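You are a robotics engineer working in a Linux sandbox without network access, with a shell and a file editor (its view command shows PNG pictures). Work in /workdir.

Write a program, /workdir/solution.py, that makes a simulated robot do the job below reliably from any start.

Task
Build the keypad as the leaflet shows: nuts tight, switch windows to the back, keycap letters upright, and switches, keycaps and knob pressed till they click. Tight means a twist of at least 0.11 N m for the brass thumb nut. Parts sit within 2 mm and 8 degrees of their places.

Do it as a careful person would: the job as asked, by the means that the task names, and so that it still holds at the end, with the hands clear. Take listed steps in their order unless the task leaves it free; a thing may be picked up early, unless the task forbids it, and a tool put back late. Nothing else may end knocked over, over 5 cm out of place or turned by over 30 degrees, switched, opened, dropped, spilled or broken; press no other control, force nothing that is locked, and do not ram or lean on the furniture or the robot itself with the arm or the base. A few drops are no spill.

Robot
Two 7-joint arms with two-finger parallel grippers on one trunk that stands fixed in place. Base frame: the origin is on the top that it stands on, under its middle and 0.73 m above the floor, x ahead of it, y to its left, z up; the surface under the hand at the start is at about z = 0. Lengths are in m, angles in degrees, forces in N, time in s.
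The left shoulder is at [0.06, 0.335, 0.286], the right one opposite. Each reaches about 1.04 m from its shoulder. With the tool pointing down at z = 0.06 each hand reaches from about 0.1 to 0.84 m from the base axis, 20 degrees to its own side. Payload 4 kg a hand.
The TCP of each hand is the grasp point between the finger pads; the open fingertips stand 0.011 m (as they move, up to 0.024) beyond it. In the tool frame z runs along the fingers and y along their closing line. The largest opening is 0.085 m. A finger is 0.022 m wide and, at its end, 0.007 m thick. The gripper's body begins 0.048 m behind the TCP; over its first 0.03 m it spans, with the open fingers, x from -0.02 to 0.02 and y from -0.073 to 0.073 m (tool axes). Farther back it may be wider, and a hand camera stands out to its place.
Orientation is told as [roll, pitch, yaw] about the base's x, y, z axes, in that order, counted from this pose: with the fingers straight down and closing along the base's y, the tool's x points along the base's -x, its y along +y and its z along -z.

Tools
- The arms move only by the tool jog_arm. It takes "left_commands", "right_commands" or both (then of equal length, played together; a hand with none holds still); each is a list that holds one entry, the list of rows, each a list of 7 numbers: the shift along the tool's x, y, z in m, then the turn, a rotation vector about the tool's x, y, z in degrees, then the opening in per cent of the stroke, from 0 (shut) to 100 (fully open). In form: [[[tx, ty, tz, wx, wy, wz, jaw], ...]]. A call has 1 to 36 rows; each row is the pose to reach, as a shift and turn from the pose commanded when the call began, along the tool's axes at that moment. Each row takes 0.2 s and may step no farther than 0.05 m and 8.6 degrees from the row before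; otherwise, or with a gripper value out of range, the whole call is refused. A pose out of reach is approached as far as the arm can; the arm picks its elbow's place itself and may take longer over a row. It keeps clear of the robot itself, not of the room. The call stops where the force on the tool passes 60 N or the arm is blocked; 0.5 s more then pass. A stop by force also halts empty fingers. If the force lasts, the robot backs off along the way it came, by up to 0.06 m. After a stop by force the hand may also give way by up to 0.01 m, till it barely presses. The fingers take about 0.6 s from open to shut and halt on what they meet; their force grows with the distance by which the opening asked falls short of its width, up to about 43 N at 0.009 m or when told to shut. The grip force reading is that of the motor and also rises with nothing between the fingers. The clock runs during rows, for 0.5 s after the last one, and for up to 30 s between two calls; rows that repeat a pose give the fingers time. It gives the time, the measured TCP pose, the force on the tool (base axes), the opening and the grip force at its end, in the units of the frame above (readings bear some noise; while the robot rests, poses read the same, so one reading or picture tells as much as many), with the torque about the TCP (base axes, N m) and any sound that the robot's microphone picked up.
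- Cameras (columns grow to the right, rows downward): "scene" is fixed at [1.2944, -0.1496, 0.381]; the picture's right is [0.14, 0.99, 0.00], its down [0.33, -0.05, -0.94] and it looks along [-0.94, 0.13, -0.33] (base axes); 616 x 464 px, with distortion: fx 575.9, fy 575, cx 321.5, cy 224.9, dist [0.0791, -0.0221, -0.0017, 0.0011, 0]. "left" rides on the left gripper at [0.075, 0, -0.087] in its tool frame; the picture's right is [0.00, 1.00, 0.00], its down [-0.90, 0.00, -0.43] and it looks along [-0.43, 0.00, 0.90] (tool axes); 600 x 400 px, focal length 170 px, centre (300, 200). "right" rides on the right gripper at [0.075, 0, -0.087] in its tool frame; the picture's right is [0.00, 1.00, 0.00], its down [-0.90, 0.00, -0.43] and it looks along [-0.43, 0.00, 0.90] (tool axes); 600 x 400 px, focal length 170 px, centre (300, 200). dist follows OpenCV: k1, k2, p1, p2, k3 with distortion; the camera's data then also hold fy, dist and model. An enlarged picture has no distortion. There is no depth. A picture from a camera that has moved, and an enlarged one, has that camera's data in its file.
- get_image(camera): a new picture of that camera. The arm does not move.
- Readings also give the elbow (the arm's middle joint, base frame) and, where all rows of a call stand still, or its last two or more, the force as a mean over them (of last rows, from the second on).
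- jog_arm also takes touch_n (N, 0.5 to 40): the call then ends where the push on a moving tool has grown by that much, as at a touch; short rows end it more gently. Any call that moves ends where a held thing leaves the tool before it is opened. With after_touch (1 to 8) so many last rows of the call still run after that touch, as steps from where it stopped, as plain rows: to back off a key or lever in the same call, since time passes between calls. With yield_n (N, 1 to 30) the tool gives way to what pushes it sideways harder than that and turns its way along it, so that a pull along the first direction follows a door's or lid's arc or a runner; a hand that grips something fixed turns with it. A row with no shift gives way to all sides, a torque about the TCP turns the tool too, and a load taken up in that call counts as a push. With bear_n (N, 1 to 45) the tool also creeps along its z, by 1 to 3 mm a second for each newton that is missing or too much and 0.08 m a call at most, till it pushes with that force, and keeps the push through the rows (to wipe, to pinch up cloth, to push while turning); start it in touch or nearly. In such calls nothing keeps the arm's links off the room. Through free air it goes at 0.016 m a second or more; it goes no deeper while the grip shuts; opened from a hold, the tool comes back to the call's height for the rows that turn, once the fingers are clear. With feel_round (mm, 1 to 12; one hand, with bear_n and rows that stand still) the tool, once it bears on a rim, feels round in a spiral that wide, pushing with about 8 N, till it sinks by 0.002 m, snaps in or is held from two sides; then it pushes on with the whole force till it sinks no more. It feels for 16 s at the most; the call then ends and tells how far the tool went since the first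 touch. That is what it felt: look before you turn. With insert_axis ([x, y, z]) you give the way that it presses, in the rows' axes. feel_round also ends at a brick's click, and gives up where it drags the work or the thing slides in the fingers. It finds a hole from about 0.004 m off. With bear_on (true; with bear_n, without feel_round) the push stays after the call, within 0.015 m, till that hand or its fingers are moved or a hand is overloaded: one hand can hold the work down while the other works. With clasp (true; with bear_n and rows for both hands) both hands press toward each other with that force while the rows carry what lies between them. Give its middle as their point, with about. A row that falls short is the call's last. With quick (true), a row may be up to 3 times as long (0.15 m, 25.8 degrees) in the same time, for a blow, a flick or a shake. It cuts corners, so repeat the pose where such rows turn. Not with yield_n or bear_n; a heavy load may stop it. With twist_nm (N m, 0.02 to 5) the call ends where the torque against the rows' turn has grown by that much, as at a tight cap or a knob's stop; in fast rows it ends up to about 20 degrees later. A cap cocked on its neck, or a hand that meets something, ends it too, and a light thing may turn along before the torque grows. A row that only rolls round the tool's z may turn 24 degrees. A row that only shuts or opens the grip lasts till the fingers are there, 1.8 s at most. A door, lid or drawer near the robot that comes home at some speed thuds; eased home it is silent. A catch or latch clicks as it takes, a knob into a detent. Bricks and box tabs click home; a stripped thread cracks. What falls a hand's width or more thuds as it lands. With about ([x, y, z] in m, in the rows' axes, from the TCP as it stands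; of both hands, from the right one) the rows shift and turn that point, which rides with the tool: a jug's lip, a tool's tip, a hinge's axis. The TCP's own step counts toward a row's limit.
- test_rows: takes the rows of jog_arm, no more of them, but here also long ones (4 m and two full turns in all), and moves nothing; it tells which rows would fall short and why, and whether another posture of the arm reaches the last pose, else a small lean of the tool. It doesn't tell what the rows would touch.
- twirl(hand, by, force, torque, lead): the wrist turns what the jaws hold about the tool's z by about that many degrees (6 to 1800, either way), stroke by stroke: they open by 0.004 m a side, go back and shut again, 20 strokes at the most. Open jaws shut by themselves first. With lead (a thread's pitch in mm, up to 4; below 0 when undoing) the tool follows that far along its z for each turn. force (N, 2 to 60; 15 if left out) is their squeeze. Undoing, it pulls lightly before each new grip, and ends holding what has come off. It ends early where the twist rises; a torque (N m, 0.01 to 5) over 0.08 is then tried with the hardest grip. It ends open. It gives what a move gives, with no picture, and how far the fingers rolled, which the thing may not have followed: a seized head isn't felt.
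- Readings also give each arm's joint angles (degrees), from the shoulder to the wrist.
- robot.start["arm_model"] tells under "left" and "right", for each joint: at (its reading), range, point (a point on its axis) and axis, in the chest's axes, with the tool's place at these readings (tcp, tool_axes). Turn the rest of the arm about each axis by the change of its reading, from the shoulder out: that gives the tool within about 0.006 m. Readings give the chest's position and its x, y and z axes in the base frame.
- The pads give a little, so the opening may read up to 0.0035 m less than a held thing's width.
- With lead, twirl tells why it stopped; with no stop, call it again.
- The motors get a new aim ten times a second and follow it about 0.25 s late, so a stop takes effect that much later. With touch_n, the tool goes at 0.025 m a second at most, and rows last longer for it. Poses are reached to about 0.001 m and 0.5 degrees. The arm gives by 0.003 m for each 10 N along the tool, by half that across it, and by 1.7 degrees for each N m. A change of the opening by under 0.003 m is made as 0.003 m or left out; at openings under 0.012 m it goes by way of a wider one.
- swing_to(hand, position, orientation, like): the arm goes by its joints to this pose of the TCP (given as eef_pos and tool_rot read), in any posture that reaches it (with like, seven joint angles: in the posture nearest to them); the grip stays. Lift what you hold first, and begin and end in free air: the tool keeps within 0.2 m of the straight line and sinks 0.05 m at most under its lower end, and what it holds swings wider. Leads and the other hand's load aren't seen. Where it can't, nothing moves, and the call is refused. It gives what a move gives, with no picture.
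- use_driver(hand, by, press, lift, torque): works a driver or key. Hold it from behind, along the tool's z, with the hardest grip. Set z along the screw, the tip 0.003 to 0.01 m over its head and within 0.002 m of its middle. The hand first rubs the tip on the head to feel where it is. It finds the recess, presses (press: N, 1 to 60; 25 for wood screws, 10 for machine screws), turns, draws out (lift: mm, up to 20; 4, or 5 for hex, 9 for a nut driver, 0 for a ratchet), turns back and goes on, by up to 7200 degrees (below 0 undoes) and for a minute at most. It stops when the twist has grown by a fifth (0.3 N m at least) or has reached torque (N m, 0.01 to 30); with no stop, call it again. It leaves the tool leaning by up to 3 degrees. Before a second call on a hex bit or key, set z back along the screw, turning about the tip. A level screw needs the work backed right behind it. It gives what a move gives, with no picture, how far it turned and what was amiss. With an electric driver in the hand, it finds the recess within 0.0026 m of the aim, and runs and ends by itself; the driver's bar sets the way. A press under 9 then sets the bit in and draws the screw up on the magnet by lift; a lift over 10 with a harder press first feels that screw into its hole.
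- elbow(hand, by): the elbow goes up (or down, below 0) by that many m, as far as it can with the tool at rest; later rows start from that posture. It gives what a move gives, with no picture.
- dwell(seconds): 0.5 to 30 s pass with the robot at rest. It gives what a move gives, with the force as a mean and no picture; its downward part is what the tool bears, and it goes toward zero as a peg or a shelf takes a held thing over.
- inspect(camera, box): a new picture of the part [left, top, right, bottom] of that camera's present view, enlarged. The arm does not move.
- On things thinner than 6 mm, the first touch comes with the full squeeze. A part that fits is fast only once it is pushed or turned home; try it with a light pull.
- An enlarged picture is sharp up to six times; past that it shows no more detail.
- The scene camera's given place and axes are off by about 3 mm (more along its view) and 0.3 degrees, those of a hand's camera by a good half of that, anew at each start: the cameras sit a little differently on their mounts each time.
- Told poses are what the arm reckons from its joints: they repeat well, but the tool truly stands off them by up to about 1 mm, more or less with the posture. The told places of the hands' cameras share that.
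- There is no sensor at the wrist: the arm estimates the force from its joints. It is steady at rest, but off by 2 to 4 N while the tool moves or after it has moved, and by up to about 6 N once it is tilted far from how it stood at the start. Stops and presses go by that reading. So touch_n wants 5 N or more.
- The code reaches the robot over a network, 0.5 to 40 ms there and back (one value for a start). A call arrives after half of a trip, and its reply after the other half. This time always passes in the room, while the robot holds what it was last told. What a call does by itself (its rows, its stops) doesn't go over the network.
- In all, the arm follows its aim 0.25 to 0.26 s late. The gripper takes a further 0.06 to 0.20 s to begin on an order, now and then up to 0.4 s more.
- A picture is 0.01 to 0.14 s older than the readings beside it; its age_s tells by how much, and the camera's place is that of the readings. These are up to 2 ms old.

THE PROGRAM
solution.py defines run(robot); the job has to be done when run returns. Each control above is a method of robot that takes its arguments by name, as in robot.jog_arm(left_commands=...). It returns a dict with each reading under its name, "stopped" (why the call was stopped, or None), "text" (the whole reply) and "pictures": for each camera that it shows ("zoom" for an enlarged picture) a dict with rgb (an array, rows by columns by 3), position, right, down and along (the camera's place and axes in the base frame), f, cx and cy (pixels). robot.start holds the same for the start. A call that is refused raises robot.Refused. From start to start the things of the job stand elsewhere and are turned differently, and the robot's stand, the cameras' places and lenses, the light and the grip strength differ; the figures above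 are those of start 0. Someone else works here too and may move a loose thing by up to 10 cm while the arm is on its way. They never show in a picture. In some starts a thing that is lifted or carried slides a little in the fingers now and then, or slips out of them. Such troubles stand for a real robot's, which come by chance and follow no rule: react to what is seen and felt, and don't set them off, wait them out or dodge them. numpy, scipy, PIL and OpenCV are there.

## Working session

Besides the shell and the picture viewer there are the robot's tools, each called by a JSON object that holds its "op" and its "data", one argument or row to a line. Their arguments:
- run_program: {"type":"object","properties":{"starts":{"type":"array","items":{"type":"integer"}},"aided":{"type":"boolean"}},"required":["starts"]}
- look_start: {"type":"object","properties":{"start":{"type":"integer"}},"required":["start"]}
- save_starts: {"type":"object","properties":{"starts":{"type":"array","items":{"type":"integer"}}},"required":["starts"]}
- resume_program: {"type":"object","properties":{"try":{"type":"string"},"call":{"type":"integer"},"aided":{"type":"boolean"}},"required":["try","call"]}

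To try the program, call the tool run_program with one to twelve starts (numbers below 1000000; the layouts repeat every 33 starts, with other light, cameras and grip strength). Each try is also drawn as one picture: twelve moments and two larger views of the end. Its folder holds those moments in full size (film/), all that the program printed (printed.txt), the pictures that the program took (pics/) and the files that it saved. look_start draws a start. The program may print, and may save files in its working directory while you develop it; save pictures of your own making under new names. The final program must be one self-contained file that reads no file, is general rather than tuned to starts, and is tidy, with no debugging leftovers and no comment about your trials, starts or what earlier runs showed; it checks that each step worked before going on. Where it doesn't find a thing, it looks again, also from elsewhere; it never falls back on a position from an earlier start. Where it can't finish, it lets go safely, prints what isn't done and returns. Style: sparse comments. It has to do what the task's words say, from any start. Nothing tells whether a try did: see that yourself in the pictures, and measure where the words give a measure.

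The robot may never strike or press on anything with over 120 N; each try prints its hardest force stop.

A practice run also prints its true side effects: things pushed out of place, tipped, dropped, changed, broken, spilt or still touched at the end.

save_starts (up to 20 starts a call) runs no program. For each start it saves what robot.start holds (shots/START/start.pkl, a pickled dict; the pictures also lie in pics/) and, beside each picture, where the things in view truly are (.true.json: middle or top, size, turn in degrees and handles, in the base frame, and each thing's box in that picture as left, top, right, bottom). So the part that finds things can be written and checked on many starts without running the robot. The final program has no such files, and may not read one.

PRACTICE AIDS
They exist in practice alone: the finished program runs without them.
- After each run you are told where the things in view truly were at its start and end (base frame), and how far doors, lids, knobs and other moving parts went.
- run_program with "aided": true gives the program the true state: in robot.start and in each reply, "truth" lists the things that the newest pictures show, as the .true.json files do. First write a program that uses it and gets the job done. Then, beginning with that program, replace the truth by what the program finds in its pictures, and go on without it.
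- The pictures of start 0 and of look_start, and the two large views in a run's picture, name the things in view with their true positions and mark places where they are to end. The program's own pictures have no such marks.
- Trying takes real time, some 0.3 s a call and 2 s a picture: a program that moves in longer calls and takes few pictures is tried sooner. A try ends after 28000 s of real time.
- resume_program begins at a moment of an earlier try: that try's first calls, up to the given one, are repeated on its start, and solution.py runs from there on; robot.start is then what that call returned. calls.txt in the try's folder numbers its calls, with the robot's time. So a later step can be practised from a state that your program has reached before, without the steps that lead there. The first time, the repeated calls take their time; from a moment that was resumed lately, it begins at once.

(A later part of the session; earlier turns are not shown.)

```bash
cd /workdir/dev; cat src/30_arm.py src/40_bench.py
```

```text
# ---------------------------------------------------------------- the arms

STROKE = 0.085
GIVE = 0.6 * MM
TIGHT = 0.16
UPPER_ARM, FOREARM, WRIST = 0.4208, 0.3143, 0.3095
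CAMERA = shift(0.0757, 0, -0.087) @ turn(Y, -25.5) @ turn(Z, 90)


def about(axis, radians):
    """Batched rotations about coordinate axis 1 (y) or 2 (z)."""
    K = np.cross(np.eye(3), np.eye(3)[axis])
    radians = np.asarray(radians)[..., None, None]
    return np.eye(3) + np.sin(radians) * K + (1 - np.cos(radians)) * K @ K


def hand_bulk(opening, closed=None):
    """The hand's boxes in the tool frame, over the fingers' way from one opening to another."""
    closed = opening if closed is None else closed
    tip, near, far = fingertip(closed) / MM, closed / 2 / MM, opening / 2 / MM
    fingers = [bulk(x, (side * near, side * (far + out)), (tip - high, tip - low))
               for x, out, low, high in ((8.5, 7, 0, 3), (11, 7, 2.5, 38), (7.5, 13.5, 6.5, 40), (20, 30, 40, 75))
               for side in (1, -1)]
    return joined(fingers, [bulk(20, 73, (-95, -48), 3), bulk((66, 98), 13, (-116, -82), 4),
                            bulk((-54, 66), 15, (-119, -81), 3), bulk((38, 82), 45, (-170, -133), 5),
                            bulk(0, 0, (-310, -125), 52)])


class Arm:
    def __init__(self, robot, name, readings):
        self.robot, self.name, self.readings = robot, name, readings
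        self.side = 1 if name == "left" else -1
        model = robot.start["arm_model"][name]
        chest = pose(readings["chest position"], np.transpose(readings["chest axes"]))
        points, axes = apply(chest, model["point"]), unit(np.array(model["axis"]) @ chest[:3, :3].T)
        self.first, self.limits = np.array(model["at"]), np.array(model["range"])
        self.first_tool = chest @ pose(model["tcp"], Rotation.from_matrix(np.transpose(model["tool_axes"])).as_matrix())
        self.lines = np.stack([np.c_[points, np.ones(7)], np.c_[axes, np.zeros(7)]], 2)
        self.twists = np.zeros((7, 4, 4))
        self.twists[:, :3, :3] = np.cross(np.eye(3), axes[:, None])
        self.twists[:, :3, 3] = np.cross(points, axes)
        self.shoulder = np.r_[points[0, :2], points[1, 2]]
        self.column = rod(self.shoulder * [1, 1, -0.2], self.shoulder, 56)
        self.links = rod(0.62 * points[1] + 0.38 * points[3], points[3], 62), rod(points[3], points[5], 58)
        self.mount, self.mounts, self.white = np.eye(4), [], np.ones(3)
        self.aim, self.asked, self.busy = self.tool, STROKE, False
        self.load = self.hold = self.width = None

    @property
    def tool(self):
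        R = Rotation.from_euler("xyz", self.read("tool_rot"), degrees=True).as_matrix()
        return pose(self.read("eef_pos"), R) @ DOWN

    @property
    def joints(self):
        return self.read("joint angles")

    @property
    def opening(self):
        return float(self.read("gripper_width"))

    def read(self, what):
        return np.array(self.readings[f"{self.name}_{what}"], float)

    def frames(self, joints):
        """How each link has moved since the start; the last entry is the tool's pose."""
        a = np.radians(joints - self.first)[..., None, None]
        steps = np.eye(4) + np.sin(a) * self.twists + (1 - np.cos(a)) * (self.twists @ self.twists)
        frames = list(itertools.accumulate(np.moveaxis(steps, -3, 0), np.matmul))
        return np.array(frames + [frames[-1] @ self.first_tool])

    def follow(self, joints, T):
        """The joints after the least motion that brings the tool to a pose nearby."""
        for _ in range(30):
            frames = self.frames(joints)
            error = np.r_[T[:3, 3] - frames[7, :3, 3], rotvec(T @ inv(frames[7]))]
            if norm(error) < 1e-4:
                return joints
            points, axes = np.moveaxis((frames[:7] @ self.lines)[:, :3], 2, 0)
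            J = np.c_[np.cross(axes, frames[7, :3, 3] - points), axes].T
            step = np.degrees(J.T @ np.linalg.solve(J @ J.T + 1e-5 * np.eye(6), error))
            joints = joints + step * min(1, 8 / np.abs(step).max())
        return np.full(7, np.nan)

    def leeway(self, joints):
        return np.nan_to_num(np.minimum(joints - self.limits[:, 0], self.limits[:, 1] - joints), nan=-99)

    def postures(self, T):
        """Rough joint angles for tool poses, one set for each swivel of the elbow and bend of the wrist."""
        swivel = np.radians([0, 20, -20, 40, -40] * 2)
        bend = np.repeat([1, -1], 5)
        T = T[..., None, :, :]
        span = T[..., :3, 3] - WRIST * T[..., :3, 2] - self.shoulder
        with np.errstate(invalid="ignore"):
            q4 = np.arccos((norm(span) ** 2 - UPPER_ARM ** 2 - FOREARM ** 2) / (2 * UPPER_ARM * FOREARM))
        upper = (about(2, np.arctan2(span[..., 1], span[..., 0])) @ about(1, np.arccos(unit(span)[..., 2]))
                 @ about(2, swivel) @ about(1, -np.arctan2(FOREARM * np.sin(q4), UPPER_ARM + FOREARM * np.cos(q4))))
        wrist = np.swapaxes(upper @ about(1, q4), -1, -2) @ T[..., :3, :3] @ about(2, np.pi)

        def angles(R, sign):
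            return (np.arctan2(sign * R[..., 1, 2], sign * R[..., 0, 2]), sign * np.arccos(np.clip(R[..., 2, 2], -1, 1)),
                    np.arctan2(sign * R[..., 2, 1], -sign * R[..., 2, 0]))

        joints = np.stack(np.broadcast_arrays(*angles(upper, -np.sign(upper[..., 2, 0])), q4, *angles(wrist, bend)), -1)
        return np.degrees(joints) * [-self.side, 1, self.side, 1, self.side, 1, self.side]

    def reach(self, *poses):
        """The cost of passing through some poses in one posture (inf: it can't), and the joints at the first."""
        joints = np.array([self.postures(T) for T in poses])
        leeway = self.leeway(joints)
        cost = (np.sum(np.maximum(1 - leeway / [40, 25, 40, 22, 40, 25, 50], 0) ** 2, -1) * 4
                + (joints[..., 2] / 50) ** 2 + (joints[..., 4] / 100) ** 2).max(0)
        cost[(leeway.min((0, -1)) < 4) | ~(np.ptp(joints, axis=0)[..., :6].max(-1) < 50)] = np.inf
        cost[~(np.ptp(joints[..., 6], axis=0) < 150)] = np.inf
        best = cost.argmin(-1)
        return cost.min(-1), np.take_along_axis(joints[0], best[..., None, None], -2)[..., 0, :]

    def bulk(self, joints, hand=None):
        frames = self.frames(joints)
        if hand is None:
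            hand = joined(hand_bulk(self.opening), placed(self.hold, self.load.bulk) if self.load else [])
        return joined(placed(frames[2], self.links[0]), placed(frames[4], self.links[1]), placed(frames[7], hand))

    def call(self, control, **arguments):
        reply = getattr(self.robot, control)(**arguments)
        self.readings.update(reply)
        if self.load and (self.opening < 0.4 * self.width or "left the tool" in reply["text"]):
            lost, self.load, self.aim = self.load, None, self.tool
            raise lost.missing(self.tool @ self.hold)
        return reply

    def jog(self, poses, openings=None, **options):
        """Rows count from the pose last commanded, so that pose is kept in aim."""
        rows = [[*step[:3, 3], *np.degrees(rotvec(step)), 100 * opening / STROKE]
                for step, opening in zip(inv(self.aim) @ poses, openings or itertools.repeat(self.asked))]
        reply = self.call("jog_arm", **{f"{self.name}_commands": [np.round(rows, 6).tolist()]}, **options)
        way, self.aim = unit((poses[-1] - self.aim)[:3, 3]), poses[-1]
        if reply["stopped"]:
            self.aim = pose(way * (way @ (self.tool - self.aim)[:3, 3])) @ self.aim
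        off, turned = apart(self.aim, self.tool)
        if off > 2.5 * MM + GIVE * norm(self.read("contact_force")) or turned > 3:
            self.aim = self.tool
        return reply

    def move(self, T, pace=0.02, **options):
        """A straight move; pace is the length of a row."""
        way = inv(self.aim) @ T
        rows = int(np.clip(np.ceil(max(norm(way[:3, 3]) / pace, np.degrees(norm(rotvec(way))) / 6)), 1, 36))
        return self.jog([self.aim @ pose(way[:3, 3] * u, rot(rotvec(way) * u)) for u in np.arange(1, rows + 1) / rows],
                        **options)

    def rolled(self, degrees):
        return [self.aim @ turn(Z, a) for a in np.linspace(0, degrees, int(abs(degrees) / 23) + 2)]

    def roll(self, degrees):
        return self.jog(self.rolled(degrees)[1:])

    def spin(self, degrees, opening):
        """Two quick strokes that turn what stands between the fingers."""
        way = self.rolled(degrees)
        return self.jog((way + way[::-1]) * 2, ([opening] * len(way) + [self.asked] * len(way)) * 2)

    def tighten(self, degrees):
        """One stroke with feeling; tells whether the twist rose to TIGHT."""
        start = self.aim
        reply = self.call("twirl", hand=self.name, by=float(degrees), lead=PITCH / MM, torque=TIGHT)
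        self.aim = self.tool
        self.roll(heading(inv(self.aim) @ start))
        return "torque asked" in reply["text"]

    def grip(self, opening):
        self.asked = min(opening, STROKE)
        return self.jog([self.aim] * 2)

    def swing(self, joints, T=None):
        T = self.frames(joints)[7] if T is None else T
        angles = Rotation.from_matrix((T @ DOWN)[:3, :3]).as_euler("xyz", degrees=True)
        try:
            reply = self.call("swing_to", hand=self.name, position=T[:3, 3].tolist(), orientation=angles.tolist(),
                              like=joints.tolist())
            self.aim = self.tool if reply["stopped"] else T
        except self.robot.Refused:
            way = self.frames(np.linspace(self.joints, joints, int(np.abs(joints - self.joints).max() / 20) + 2))[7]
            for waypoint in [*way[1:-1], T]:
                reply = self.move(waypoint)
                if reply["stopped"]:
                    break
        if reply["stopped"] or apart(self.tool, T)[0] > 0.01:
            raise Trouble(f"the {self.name} arm did not get through")

    def picture(self, zoom=1, centre=(300, 200)):
        half = np.array([300, 200]) / zoom
        centre = np.clip(np.round(centre), half, (600, 400) - half)
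        reply = self.robot.inspect(camera=self.name, box=np.r_[centre - half, centre + half].tolist())
        return View(reply["pictures"]["zoom"], self.mount, self.white, self.tool, self.opening)

    def look(self, point, zoom=6):
        seen = apply(inv(self.tool @ CAMERA), point)
        return self.picture(zoom, (300, 200) + 170 * seen[:2] / max(seen[2], MM))

    def balance(self, point):
        """Takes the table around a point for a middle grey."""
        self.white = self.white * np.median(self.look(point, 3.5).rgb, axis=(0, 1)) / 128

    def calibrate(self):
        """Finds the camera's seat from where it sees the open finger pads."""
        view = self.look(apply(self.tool, -5 * MM * Z), 3)
        view.free[:], view.place = 1, view.told
        pads, agreement = fit(pads_shape(STROKE + 0.1 * MM), self.tool, [view], (4, 4, 4, 0.2, 0.2, 0.2), 6 * MM)
        self.mounts.append((agreement, inv(view.told) @ self.tool @ inv(pads) @ view.told))
        best = max(agreement for agreement, _ in self.mounts)
        good = np.array([mount for agreement, mount in self.mounts if agreement > best - 0.1])
        self.mount = pose(np.median(good[:, :3, 3], 0), Rotation.from_matrix(good[:, :3, :3]).mean().as_matrix())
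# ---------------------------------------------------------------- getting about

BACK, UP = shift(z=-0.05), shift(z=0.045)
TABLE = bulk(3000, 3000, (-200, 0))
POST = joined([bulk(20, 20, (-40, 15), 32), bulk(0, 0, (0, 70), 45), bulk((-95, 76), 26, (85, 107), 6),
               bulk(0, 0, (0, 1500), 32)])


class Bench:
    """The arms, what is known to stand around them, and the ways in between."""

    def __init__(self, robot):
        self.robot = robot
        readings = dict(robot.start)
        self.arms = [Arm(robot, name, readings) for name in HANDS]
        self.parts = kit()
        self.base = self.parts[0]
        self.fixtures = {"robot": joined(POST, *[arm.column for arm in self.arms])}
        self.area = np.array([(-0.1, -0.72), (1.05, 0.72)])
        self.spots, self.tried = [], []

    def other(self, arm):
        return self.arms[arm is self.arms[0]]

    def obstacles(self, without=None):
        parts = [placed(part.at, part.bulk) for part in self.parts if part.at is not None and part is not without]
        spots = [placed(pose(spot.point), bulk(6, 6, 6, 7)) for spot in self.spots if spot.strength > 0.4]
        return joined(TABLE, *self.fixtures.values(), *parts, *spots)

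    def route(self, arm, goal, obstacles):
        """Joint waypoints to the goal and the room that they sweep, or None."""
        def raised(joints, height):
            T = arm.frames(joints)[7]
            lift, outward = max(height - T[2, 3], 0), (T[:3, 3] - arm.shoulder) * [1, 1, 0]
            return arm.follow(joints, pose(lift * (Z - unit(outward) * (norm(outward) - 0.4))) @ T)

        def sweep(i, j):
            path = np.linspace(nodes[i], nodes[j], int(lengths[i, j] / 4))
            tcp = arm.frames(path)[7, :, :3, 3]
            if (norm(tcp - np.linspace(tcp[0], tcp[-1], len(tcp))).max() > 0.17
                    or tcp[:, 2].min() < tcp[[0, -1], 2].min() - 0.035):
                return None
            swept = arm.bulk(path)
            return swept if clearance(swept, obstacles) > (first_gap if i == 0 else 0.008) - 0.002 else None

        start = arm.joints
        first_gap = clearance(arm.bulk(start), obstacles, 0.008)
        nodes = [raised(joints, height) for height in (0.1, 0.17, 0.26, 0.36) for joints in (start, (start + goal) / 2, goal)]
        nodes += [arm.follow(joints, pose(0.07 * way + 0.03 * Z) @ arm.frames(joints)[7])
                  for way in (X, -X, Y, -Y) for joints in (start, goal)]
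        nodes += [np.array([bearing, 8, 0, 98, 0, 74, joints[6]]) for bearing in (0, 30) for joints in (start, goal)]
        nodes = np.array([start, goal] + [joints for joints in nodes if arm.leeway(joints).min() > 3])
        lengths = np.abs(nodes[:, None] - nodes).max(2) + norm(nodes[:, None, :4] - nodes[:, :4]) / 2 + 20
        checked = {}
        while True:
            before = dijkstra(lengths, indices=0, return_predecessors=True)[1]
            if before[1] < 0:
                return None
            chain = [1]
            while chain[0]:
                chain.insert(0, before[chain[0]])
            legs = list(zip(chain, chain[1:]))
            for leg in legs:
                if leg not in checked:
                    checked[leg] = sweep(*leg)
                if checked[leg] is None:
                    lengths[leg] = np.inf
                    break
            else:
                return nodes[chain[1:]], joined(*[checked[leg] for leg in legs])

    def park(self, arm, room):
        """Takes an arm up and out of the given room."""
        other = self.other(arm)
        obstacles = joined(self.obstacles(), other.bulk(other.joints))
        options = []
        for (lean, elbow, wrist), bearing in itertools.product(
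                ((8, 98, 74), (0, 85, 60), (-20, 100, 50), (28, 45, 102)), (-25, 0, -60, -90, 12, 25)):
            joints = np.array([bearing, lean, 0, elbow, 0, wrist, np.clip(arm.joints[6], -90, 90)])
            gap = clearance(arm.bulk(joints), room, 0.1)
            if gap > 0 and clearance(arm.bulk(joints), obstacles, 0.012) >= 0.012:
                options.append((np.abs(joints - arm.joints).max() / 4000 - gap, joints))
        for _, joints in sorted(options, key=first):
            way = self.route(arm, joints, obstacles)
            if way:
                return self.drive(arm, way[0])
        raise Trouble(f"the {arm.name} arm can't make way")

    def drive(self, arm, waypoints, T=None):
        for k, joints in enumerate(waypoints, 1):
            arm.swing(joints, T if k == len(waypoints) else None)

    def travel(self, arm, T, joints):
        """Brings the tool to a pose in free air, in about the given posture."""
        goal = arm.follow(joints, T)
        other = self.other(arm)
        obstacles = joined(self.obstacles(), placed(np.eye(4), other.bulk(other.joints), 5 * MM) if other.busy else [])
        way = arm.leeway(goal).min() > 1 and self.route(arm, goal, obstacles)
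        if not way:
            self.tried += [T, T @ inv(BACK), inv(UP) @ T] * 3
            raise Trouble(f"the {arm.name} arm has no free way")
        room = joined(way[1], placed(shift(z=-0.06), arm.bulk(goal)))
        if not other.busy and clearance(other.bulk(other.joints), room, 0.04) < 0.04:
            self.park(other, room)
        self.drive(arm, way[0], T)

    def staleness(self, tools, reach):
        """A cost for tool poses like those that have been tried in vain."""
        return sum(np.exp(-(norm(tools[..., :3, 3] - T[:3, 3]) / reach) ** 2
                          - 3 * np.sum((tools - T)[..., :3, :3] ** 2, (-1, -2))) for T in self.tried)

    def vantage(self, point, distance):
        """Takes a hand to where its camera faces a point, if it can from a new side; gives that arm."""
        options = []
        for arm in self.arms:
            across = unit(np.cross(point - arm.shoulder, Z))
            for lean, farther in itertools.product((0, 20, 40, 55, -20), (0, 0.06, 0.14)):
                T = np.array([pose(point) @ turn(across, lean) @ turn(Z, yaw) @ DOWN @ shift(z=0.1 - distance - farther)
                              for yaw in range(0, 360, 30)])
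                cost, joints = arm.reach(T)
                cost += np.abs(joints - arm.joints).max(1) / 60 + abs(lean) / 12 + farther * 35 + 6 * self.staleness(T, 0.04)
                options += [(c, arm, t, q) for c, t, q in zip(cost, T, joints) if c < np.inf]
        obstacles = self.obstacles()
        for _, arm, T, joints in sorted(options, key=first):
            if clearance(arm.bulk(joints), obstacles, 0.02) >= 0.02:
                self.tried.append(T)
                self.travel(arm, T, joints)
                return arm
        raise Trouble("no hand can look there")
```

```bash
cd /workdir/dev; cat src/45_survey.py src/50_handle.py
```

```text
# ---------------------------------------------------------------- finding things

STATIONS = [((34, 0, 0, 95, 0, 85, 146), (45, 45)), ((22.5, 18, 0, 75, 0, 87, 67.5), (90,))]
LEVEL = (5, 5, 0.1, 0.03, 0.03, 5)


class Finder(Bench):
    def survey(self):
        """Looks the table over from high up."""
        arms, views = sorted(self.arms, key=lambda arm: arm.side * arm.tool[1, 3]), []
        fresh = "leaflet" not in self.fixtures
        for arm in arms if fresh else ():
            arm.move(shift(z=0.36 - arm.aim[2, 3]) @ arm.aim, 0.03)
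        for joints, rolls in STATIONS:
            for arm in arms:
                self.travel(arm, arm.frames(np.array(joints))[7], np.array(joints))
                arm.grip(STROKE)
            for arm, roll in itertools.product(arms, (0, *rolls)):
                if roll:
                    arm.roll(-arm.side * roll)
                if not arm.mounts:
                    arm.balance((0.25, 0, 0))
                if fresh:
                    arm.calibrate()
                views += [arm.picture(2, (column, 105)) for column in (150, 450)]
        if fresh:
            self.find_room(views)
        self.read_chart(views, self.area)

    def find_room(self, views):
        leaflet, score = Chart(views, 0.006, self.area).leaflet(self.fixtures["robot"])
        if score < 1.2:
            raise Trouble("the leaflet is not to be seen")
        wall = turn(Z, 90 * round(heading(leaflet) / 90))
        wall = wall @ shift(y=max(wall[:3, 1] @ leaflet[:3, 3] + WALL, self.arms[0].shoulder[1] + 0.09))
        self.fixtures.update(leaflet=placed(leaflet, LEAFLET, 3 * MM), wall=placed(wall, bulk(3000, (0, 500), (0, 2000))))
        before = np.sort(apply(wall, [(-9, -9, 0), (9, 0, 0)])[:, :2], 0)
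        self.area = Chart(views, 0, np.clip(self.area, *before)).table(self.tall())

    def tall(self):
        return joined(placed(np.eye(4), self.fixtures["robot"], -2 * MM), self.fixtures["leaflet"])

    def read_chart(self, views, area):
        """Places the large things that are not yet known, and lists anew the small ones in the area."""
        chart, tall = Chart(views, 0.013, area), self.tall()
        grey = chart.layer(lambda view: view.grey, tall)
        shade = grey / (cv2.medianBlur(np.uint8(np.nan_to_num(np.clip(grey, 0, 255), nan=128)), 121) + 1.0)
        dark = ramp(shade, 1, 0.35) * (chart.layer(lambda view: view.saturation) < 0.3)
        if "block" not in self.fixtures:
            block, score = chart.match(dark, framed(118, 47.5))
            self.fixtures["block"] = placed(fit(block_shape(), block, views, LEVEL, 8 * MM)[0], BLOCK if score > 0.3 else [])
            bars = [(1 / 3, *(np.c_[box[:2, 3] - box[3, :2], box[:2, 3] + box[3, :2]] / MM)) for box in REST]
            rest, score = chart.match(chart.layer(lambda view: view.likeness("wood"), tall), bars)
            self.fixtures["rest"] = placed(rest, REST if score > 0.35 else [])
        dark[covered(chart.points, self.fixtures["block"], 4 * MM)] = 0
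        layers = dark, chart.layer(lambda view: view.likeness("green"), tall), ramp(shade, 1.05, 1.25)
        for part, layer, least in zip(self.parts, layers, (0.22, 0.4, 0.4)):
            if part.at is None:
                T, score = chart.match(layer, framed(*part.shape.half[:2] / MM))
                if score > least:
                    part.at, part.known = self.catch(part, self.put_down(part, T), views)[1], False
        self.spots = [spot for spot in self.spots if not np.all((spot.point[:2] > area[0]) & (spot.point[:2] < area[1]))]
        low = Chart(views, 0.008, area)
        for paint in (*KEYS, "metal"):
            alike = {"red": ["dark"], "yellow": ["dark", "brass"], "metal": PAINTS}.get(paint, []) + [paint]
            hidden = [placed(part.at, part.bulk) for part in self.parts if part.at is not None and part.paint in alike]
            hidden = joined(tall, placed(np.eye(4), joined(self.fixtures["rest"] if "dark" in alike else [], *hidden), 3 * MM))
            self.spots += (chart if paint == "metal" else low).spots(paint, hidden)

    def levels(self, part, T, reach):
        """Heights of the things that the part may be lying on."""
        under = joined(self.fixtures["block"], self.fixtures["rest"],
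                       *[placed(p.at, p.bulk[0]) for p in self.parts[:3] if p.at is not None and part.small])
        return [0] + [box[2, 3] + box[3, 2] for box in under if covered(apply(T, part.shape.middle), [box], reach)]

    def put_down(self, part, T):
        return shift(z=max(self.levels(part, T, 0.045 * (part.kind == "plate"))) - part.foot(T)) @ T

    def refine(self, part, T, views):
        """Fits a loose part freely, then as lying squarely if that suits the pictures as well."""
        screens = [(p.shape, p.at) for p in self.parts if p is not part and p.at is not None and p.known
                   and norm(p.middle - T[:3, 3]) < p.shape.half[0] + part.shape.half[0] + 0.02]
        if part is self.base:
            return fit(part.shape, T, views, LEVEL, screens=screens)
        T, agreement = fit(part.shape, T, views, (6, 6, 8, 15, 15, 10), screens=screens)
        tip = min((swing(T[:3, :3] @ rest[2, :3], Z) for rest in part.rests), key=norm)
        square = nudged(T, np.r_[0, 0, 0, tip], part.shape.middle)
        drop = min((level - part.foot(square) for level in self.levels(part, T, part.shape.half[0])), key=abs)
        if np.degrees(norm(tip)) < (12 if part.small else 2.5) and -6 * MM < drop < 12 * MM:
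            sight = unit((views[-1].place - T)[:3, 3])
            square, as_square = fit(part.shape, pose(drop * sight / sight[2]) @ square, views, LEVEL, MM, screens=screens)
            if as_square > agreement - (0.3 if part.foot(T) < -MM else 0.15):
                return square, as_square
        return T, agreement

    def catch(self, part, T, views):
        """Fits a large part from a rough guess."""
        spread = LEVEL if part is self.base else (9, 9, 9, 15, 6, 6)
        return self.refine(part, fit(part.shape, T, views, spread, 14 * MM, T[:3, :3])[0], views)[::-1]

    def locate(self, part, views):
        """Where a large part lies and which way round, or None if the pictures leave that in doubt."""
        found = []
        for T in (part.at, part.at @ turn(Z, 180)):
            for step in (0.01, 0.005):
                agreement, T = max((self.catch(part, T @ shift(x), views) for x in (0, -step, step)), key=first)
            found.append((agreement, T))
        (second, _), (best, T) = sorted(found, key=first)
        return T if best > max(0.55, second + 0.05) else None

    def identify(self, candidates, point, view):
        """Which of the small parts lies near the point, and how; None if none does."""
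        def rated(part, T):
            T, agreement = self.refine(part, T, [view])
            area, share = patches[part].rate(part.shape, T)
            return area * agreement, min(agreement, share), part, T

        patches, found = {part: Patch(view, point, part.paint) for part in candidates}, []
        for upright in (True, False):
            for part in candidates:
                level = max(self.levels(part, pose(point), 0))
                leaning = [part.lying(tilt, side) for tilt in (40, 70) for side in part.sides]
                guesses = [flat(*point[:2], level, yaw) @ rest for rest in (part.rests[:1] if upright else leaning + part.rests[1:])
                           for yaw in range(0, 1 if len(part.twins) > 1 and abs(rest[2, 2]) > 0.99 else 360, 18)]
                found += [rated(part, T) for T in patches[part].likeliest(part.shape, guesses, 2 if upright else 8)]
            *_, part, T = max(found, key=first)
            turned = [read_letter(part, T, view)] if part.kind == "keycap" else [T @ turn(Z, side) for side in part.sides]
            if len(part.twins) > 1:
                turned.insert(0, nudged(T, np.r_[0, 0, 0, np.pi * T[:3, 0]], part.shape.middle))
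            _, quality, part, T = max((rated(part, T) for T in turned), key=first)
            if quality > (0.7 if upright else 0.56):
                return part, T
        return None

    def views(self, arm, part, T):
        if part.small:
            return [arm.look(apply(T, part.shape.middle))]
        return [arm.look(apply(T, part.shape.middle + x * X), 3.5) for x in (-0.07, 0, 0.07)]

    def find(self, part):
        """Looks for a loose part until it has been seen from close by."""
        (x0, y0), (x1, y1) = self.area
        last = [] if part.missed_at is None else [part.missed_at]
        grid = [np.array([x, y, 0]) for y in np.linspace(y0 + 0.15, y1 - 0.15, 4) for x in np.arange(0.18, x1 - 0.1, 0.3)]
        for place in last + [None] + last + grid:
            if part.known or self.search(part):
                return
            if place is None:
                self.survey()
            else:
                view = self.vantage(place, 0.3).look(place, 1.8)
                self.read_chart([view], np.clip([place[:2] - 0.17, place[:2] + 0.17], *self.area))
        if not self.search(part):
            raise Trouble(f"the {part.name} is not to be found")

    def search(self, part):
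        if part.small:
            paint = "yellow" if part.paint == "brass" else part.paint
            for spot in sorted(self.spots, key=lambda spot: -spot.strength):
                if spot.paint == paint and spot in self.spots and not part.known:
                    self.study(spot)
        elif part.at is not None:
            T = self.locate(part, self.views(self.vantage(part.middle, 0.24), part, part.at)[::2])
            part.missed_at, part.at, part.known = part.middle, T, T is not None
        return part.known

    def study(self, spot):
        """Finds out from close by what a spot is."""
        paints = [spot.paint] + ["brass"] * (spot.paint == "yellow")
        loose = sorted((part for part in self.parts[3:] if part.paint in paints and not part.mounted), key=lambda p: p.known)
        try:
            view = self.vantage(spot.point, 0.19).look(spot.point)
        finally:
            self.spots.remove(spot)
        found = loose and self.identify(list({part.kind: part for part in loose[::-1]}.values()), spot.point, view)
        if found:
            part, part.at = found
            part.known = True
            self.spots = [spot for spot in self.spots if norm((spot.point - part.middle)[:2]) > 0.012]

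    def forget(self, part):
        """Has a loose part looked at anew before it is handled."""
        part.missed_at, part.known = part.middle, False
        if part.small:
            self.spots.append(Spot(part.middle, "yellow" if part.paint == "brass" else part.paint, 9))
            part.at = None

    def review(self, arm, part):
        """Checks that a loose part still lies where it was seen."""
        views = self.views(arm, part, part.at)
        T, quality = self.refine(part, part.at, views)
        if part.small:
            quality = min(quality, Patch(views[0], part.middle, part.paint).rate(part.shape, T)[1])
        if quality < 0.55:
            raise part.missing(part.at)
        part.at = T
# ---------------------------------------------------------------- picking and placing

PLAY = 4 * MM
Stance = namedtuple("Stance", "cost arm at grip width play joints")


class Handler(Finder):
    def crowding(self, stance, part, obstacles):
        """A cost for how near the hand comes to things; inf if it would touch any."""
        T, hand = stance.at @ stance.grip, hand_bulk(stance.width + 2 * stance.play, stance.width + 2 * MM)
        near = gaps(placed(T, hand), obstacles, 3 * MM)
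        if (near.min() < 0.1 * MM or not stance.arm.load and clearance(placed(stance.grip, hand), part.bulk) < 0.5 * MM
                or clearance(placed(np.array([T @ BACK, UP @ T]), hand), obstacles) < 0.009
                or clearance(stance.arm.bulk(stance.joints, []), obstacles) < 0.01):
            return np.inf
        return np.sum((1 - near / (3 * MM)) ** 2)

    def cheapest(self, part, arms, poses, grips, widths, costs, play, onward=lambda arm, i, k: 0):
        """The best way for a hand to hold a part in one of some poses, or None."""
        tools, obstacles, options, best = poses[:, None] @ grips, self.obstacles(part), [], None
        costs = costs + np.where(lowest(placed(tools, hand_bulk(max(widths) + 2 * play, max(widths)))) > 0.6 * MM, 0, np.inf)
        i, k = np.nonzero(np.isfinite(costs))
        for arm in arms:
            T = tools[i, k]
            cost, joints = arm.reach(T, T @ BACK, UP @ T)
            cost += costs[i, k] + np.abs(joints - arm.joints).max(-1) / 200 + self.staleness(T, 0.01)
            options += [(cost[n], arm, n, joints[n]) for n in np.flatnonzero(np.isfinite(cost))]
        limit = np.inf
        for cost, arm, n, joints in sorted(options, key=first):
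            if cost >= limit:
                break
            stance = Stance(cost, arm, poses[i[n]], grips[k[n]], widths[k[n]], play, joints)
            cost += self.crowding(stance, part, obstacles)
            cost += onward(arm, i[n], k[n]) if cost < limit else 0
            if cost < limit:
                T = tools[i[n], k[n]]
                path = np.array([arm.follow(joints, each) for each in (T, T @ BACK, UP @ T)])
                if arm.leeway(path).min() > 3 and clearance(arm.bulk(path, []), obstacles) >= 0.01:
                    limit, best = cost, stance._replace(cost=cost)
        return best

    def seating(self, arm, part, grip, width):
        """How a hand with this grip brings the part onto its seat, or None."""
        if part is self.base or angle(grip[:3, 2], -Z) > 15:
            return None
        return self.cheapest(part, [arm], self.base.at @ part.seat @ part.twins, grip[None], [width], 0, MM)

    def ways_down(self, part, grips, width):
        """The poses in which a part can be let go of, and for each with each grip how far it would fall and the cost."""
        tilts = {*part.tilts, *(15, 30) * int(part.small)}
        poses = np.array([part.lying(tilt, side) for tilt in tilts for side in (SQUARE if tilt % 180 else (0,))])
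        tools = poses[:, None] @ grips
        tilt, lean = np.degrees(np.arccos(np.clip([poses[:, None, 2, 2] + 0 * grips[:, 0, 0], -tools[..., 2, 2]], -1, 1)))
        fall = np.maximum(0.7 * MM - lowest(placed(tools, hand_bulk(width + 2 * PLAY, width))), 0)
        level = np.abs(tools[..., 2, 1]) < 0.15
        return poses, fall, np.where(level & (fall < 4 * MM), tilt / 5 + (lean / 45) ** 2 + fall / MM, np.inf)

    def plan(self, part):
        """A grasp with which the part can go to its seat, or else be put down in a better way."""
        @cache
        def seating(arm, k):
            stance = self.seating(arm, part, part.grips[k], part.widths[k])
            return stance.cost if stance else np.inf

        poses = part.at @ part.twins
        straight = np.where(part.straight, part.costs, np.inf)
        stance = self.cheapest(part, self.arms, poses, part.grips, part.widths, straight, PLAY,
                               lambda arm, i, k: seating(arm, k))
        costs = part.costs + self.ways_down(part, part.grips, part.widths.max())[2].min(0)
        stance = stance or self.cheapest(part, self.arms, poses, part.grips, part.widths, costs, PLAY)
        return stance or part.small and self.snatching(part)

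    def snatching(self, part):
        """Any grasp that gets a small part out of a tight place, whichever way its faces look."""
        corners, options = apply(part.at, part.shape.corners), []
        for yaw in range(0, 360, 15):
            outline = apply(turn(Z, -yaw), corners)
            middle, (_, width, _) = (outline.min(0) + outline.max(0)) / 2, np.ptp(outline, axis=0)
            options += [(inv(part.at) @ turn(Z, yaw) @ grip, width, cost + 200 * width) for grip, _, cost in pinches(
                width / MM, (0,), middle / MM, (6, 3), range(-60, 61, 20), (1, 4), (0, -5, 5, -9, 9))]
        return self.cheapest(part, self.arms, part.at[None], *map(np.array, zip(*options)), 2 * MM)

    def approach(self, arm, T, joints):
        off, turned = apart(arm.aim, T)
        if off < 0.01 and turned < 10:
            arm.move(T)
        else:
            self.travel(arm, T, joints)

    def pick(self, part):
        for spot in [spot for spot in self.spots if norm(spot.point - part.middle) < 0.04 and spot.strength > 0.4]:
            if spot in self.spots:
                self.study(spot)
        for _ in range(3):
            stance, before = self.plan(part), part.at
            if not stance:
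                self.forget(part)
                raise Trouble(f"no hand can take the {part.name}")
            arm, tool = stance.arm, stance.at @ stance.grip
            arm.grip(stance.width + 2 * stance.play)
            self.approach(arm, tool @ BACK, stance.joints)
            self.review(arm, part)
            moved = part.at @ inv(before)
            off, turned = apart(tool, moved @ tool)
            if off < 3 * MM and turned < 6:
                break
        tool = moved @ tool
        arm.move(tool, 0.005, touch_n=12)
        if apart(arm.tool, tool)[0] > 2.5 * MM:
            self.tried += [tool] * 3
            self.forget(part)
            raise Trouble(f"the fingers met something at the {part.name}")
        self.tried.append(tool)
        arm.grip(0)
        arm.load, arm.width = part, stance.width
        arm.hold = pose((inv(arm.tool) @ tool)[:3, 3] * [1, 0, 1]) @ inv(stance.grip)
        part.at, part.known = None, False
        arm.move(UP @ tool, 0.008)
        self.check_hold(arm)
        return arm

    def check_hold(self, arm, least=0.4):
        """Measures how the part sits in the fingers."""
        part, guess = arm.load, arm.tool @ arm.hold
        views, axes, pinch = self.views(arm, part, guess), arm.tool[:3, :3], apply(inv(arm.hold), 0.02 * Z)
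        T, agreement = fit(part.detail, guess, views, (2, 0.3, 1, 0.5, 3, 0.5), 1.5 * MM, axes)
        if agreement < 0.75:
            loose = (8, 0.5, 8, 3, 40, 3)
            for x, z, pitch in itertools.product((0, -3, 3), (0, 4), (0, -20, 20)):
                start = nudged(guess, np.r_[axes @ (x, 0, z) * MM, np.radians(pitch) * axes[:, 1]], pinch)
                start = fit(part.shape, start, views, loose, 4 * MM, axes)[0]
                slid, better = fit(part.detail, guess, views, loose, 2 * MM, axes, start=start)
                if better - 0.1 > agreement:
                    T, agreement = slid, better - 0.1
        if agreement < least:
            raise Trouble(f"the {part.name} sits badly in the fingers")
        arm.hold = inv(arm.tool) @ T

    def sites(self, part):
        """Free places on the table that both hands reach, the best first."""
        points = np.array([(x, y, 0) for x in np.arange(0.2, 0.62, 0.015) for y in np.arange(-0.3, 0.31, 0.015)])
        room = np.min([norm(np.maximum(np.abs(apply(inv(box), points + 0.01 * Z)) - box[3, :3], 0)) - box[3, 3]
                       for box in self.obstacles(part)[1:]], 0)
        score = np.minimum(room, part.shape.half[0] + 0.05) - 0.1 * norm(points - (0.4, 0, 0))
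        for _ in range(5):
            site = points[score.argmax()]
            score[norm(points - site) < 0.06] = -1
            yield site

    def put_aside(self, arm, suits=lambda T: True):
        part, grip = arm.load, inv(arm.hold)[None]
        ways, falls, costs = self.ways_down(part, grip, arm.width)
        options = [(flat(*site[:2], fall, yaw) @ T, cost + rank / 2) for rank, site in enumerate(self.sites(part))
                   for T, (fall,), (cost,) in zip(ways, falls, costs) if cost < np.inf for yaw in range(0, 360, 20)]
        obstacles = self.obstacles()[1:]
        options = [(T, cost + 2 * T[0, 2]) for T, cost in options if part.small or clearance(placed(T, part.bulk), obstacles) >= 0.01]
        poses, costs = (np.array(column) for column in zip(*options))
        stance = self.cheapest(part, [arm], poses, grip, [arm.width], costs[:, None], PLAY,
                               lambda arm, i, k: 0 if suits(poses[i]) else np.inf)
        if not stance:
            raise Trouble(f"there is no room for the {part.name}")
        self.approach(arm, UP @ stance.at @ stance.grip, stance.joints)
        self.check_hold(arm, 0)
        arm.move(shift(z=-0.5 * MM) @ stance.at @ inv(arm.hold), 0.004, touch_n=10)
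        self.let_go(arm, stance.at, PLAY)
        self.forget(part)

    def let_go(self, arm, T, play):
        arm.grip(arm.width + 2 * play)
        arm.load.at, arm.load = T, None
        arm.move(arm.aim @ BACK, 0.008)
```

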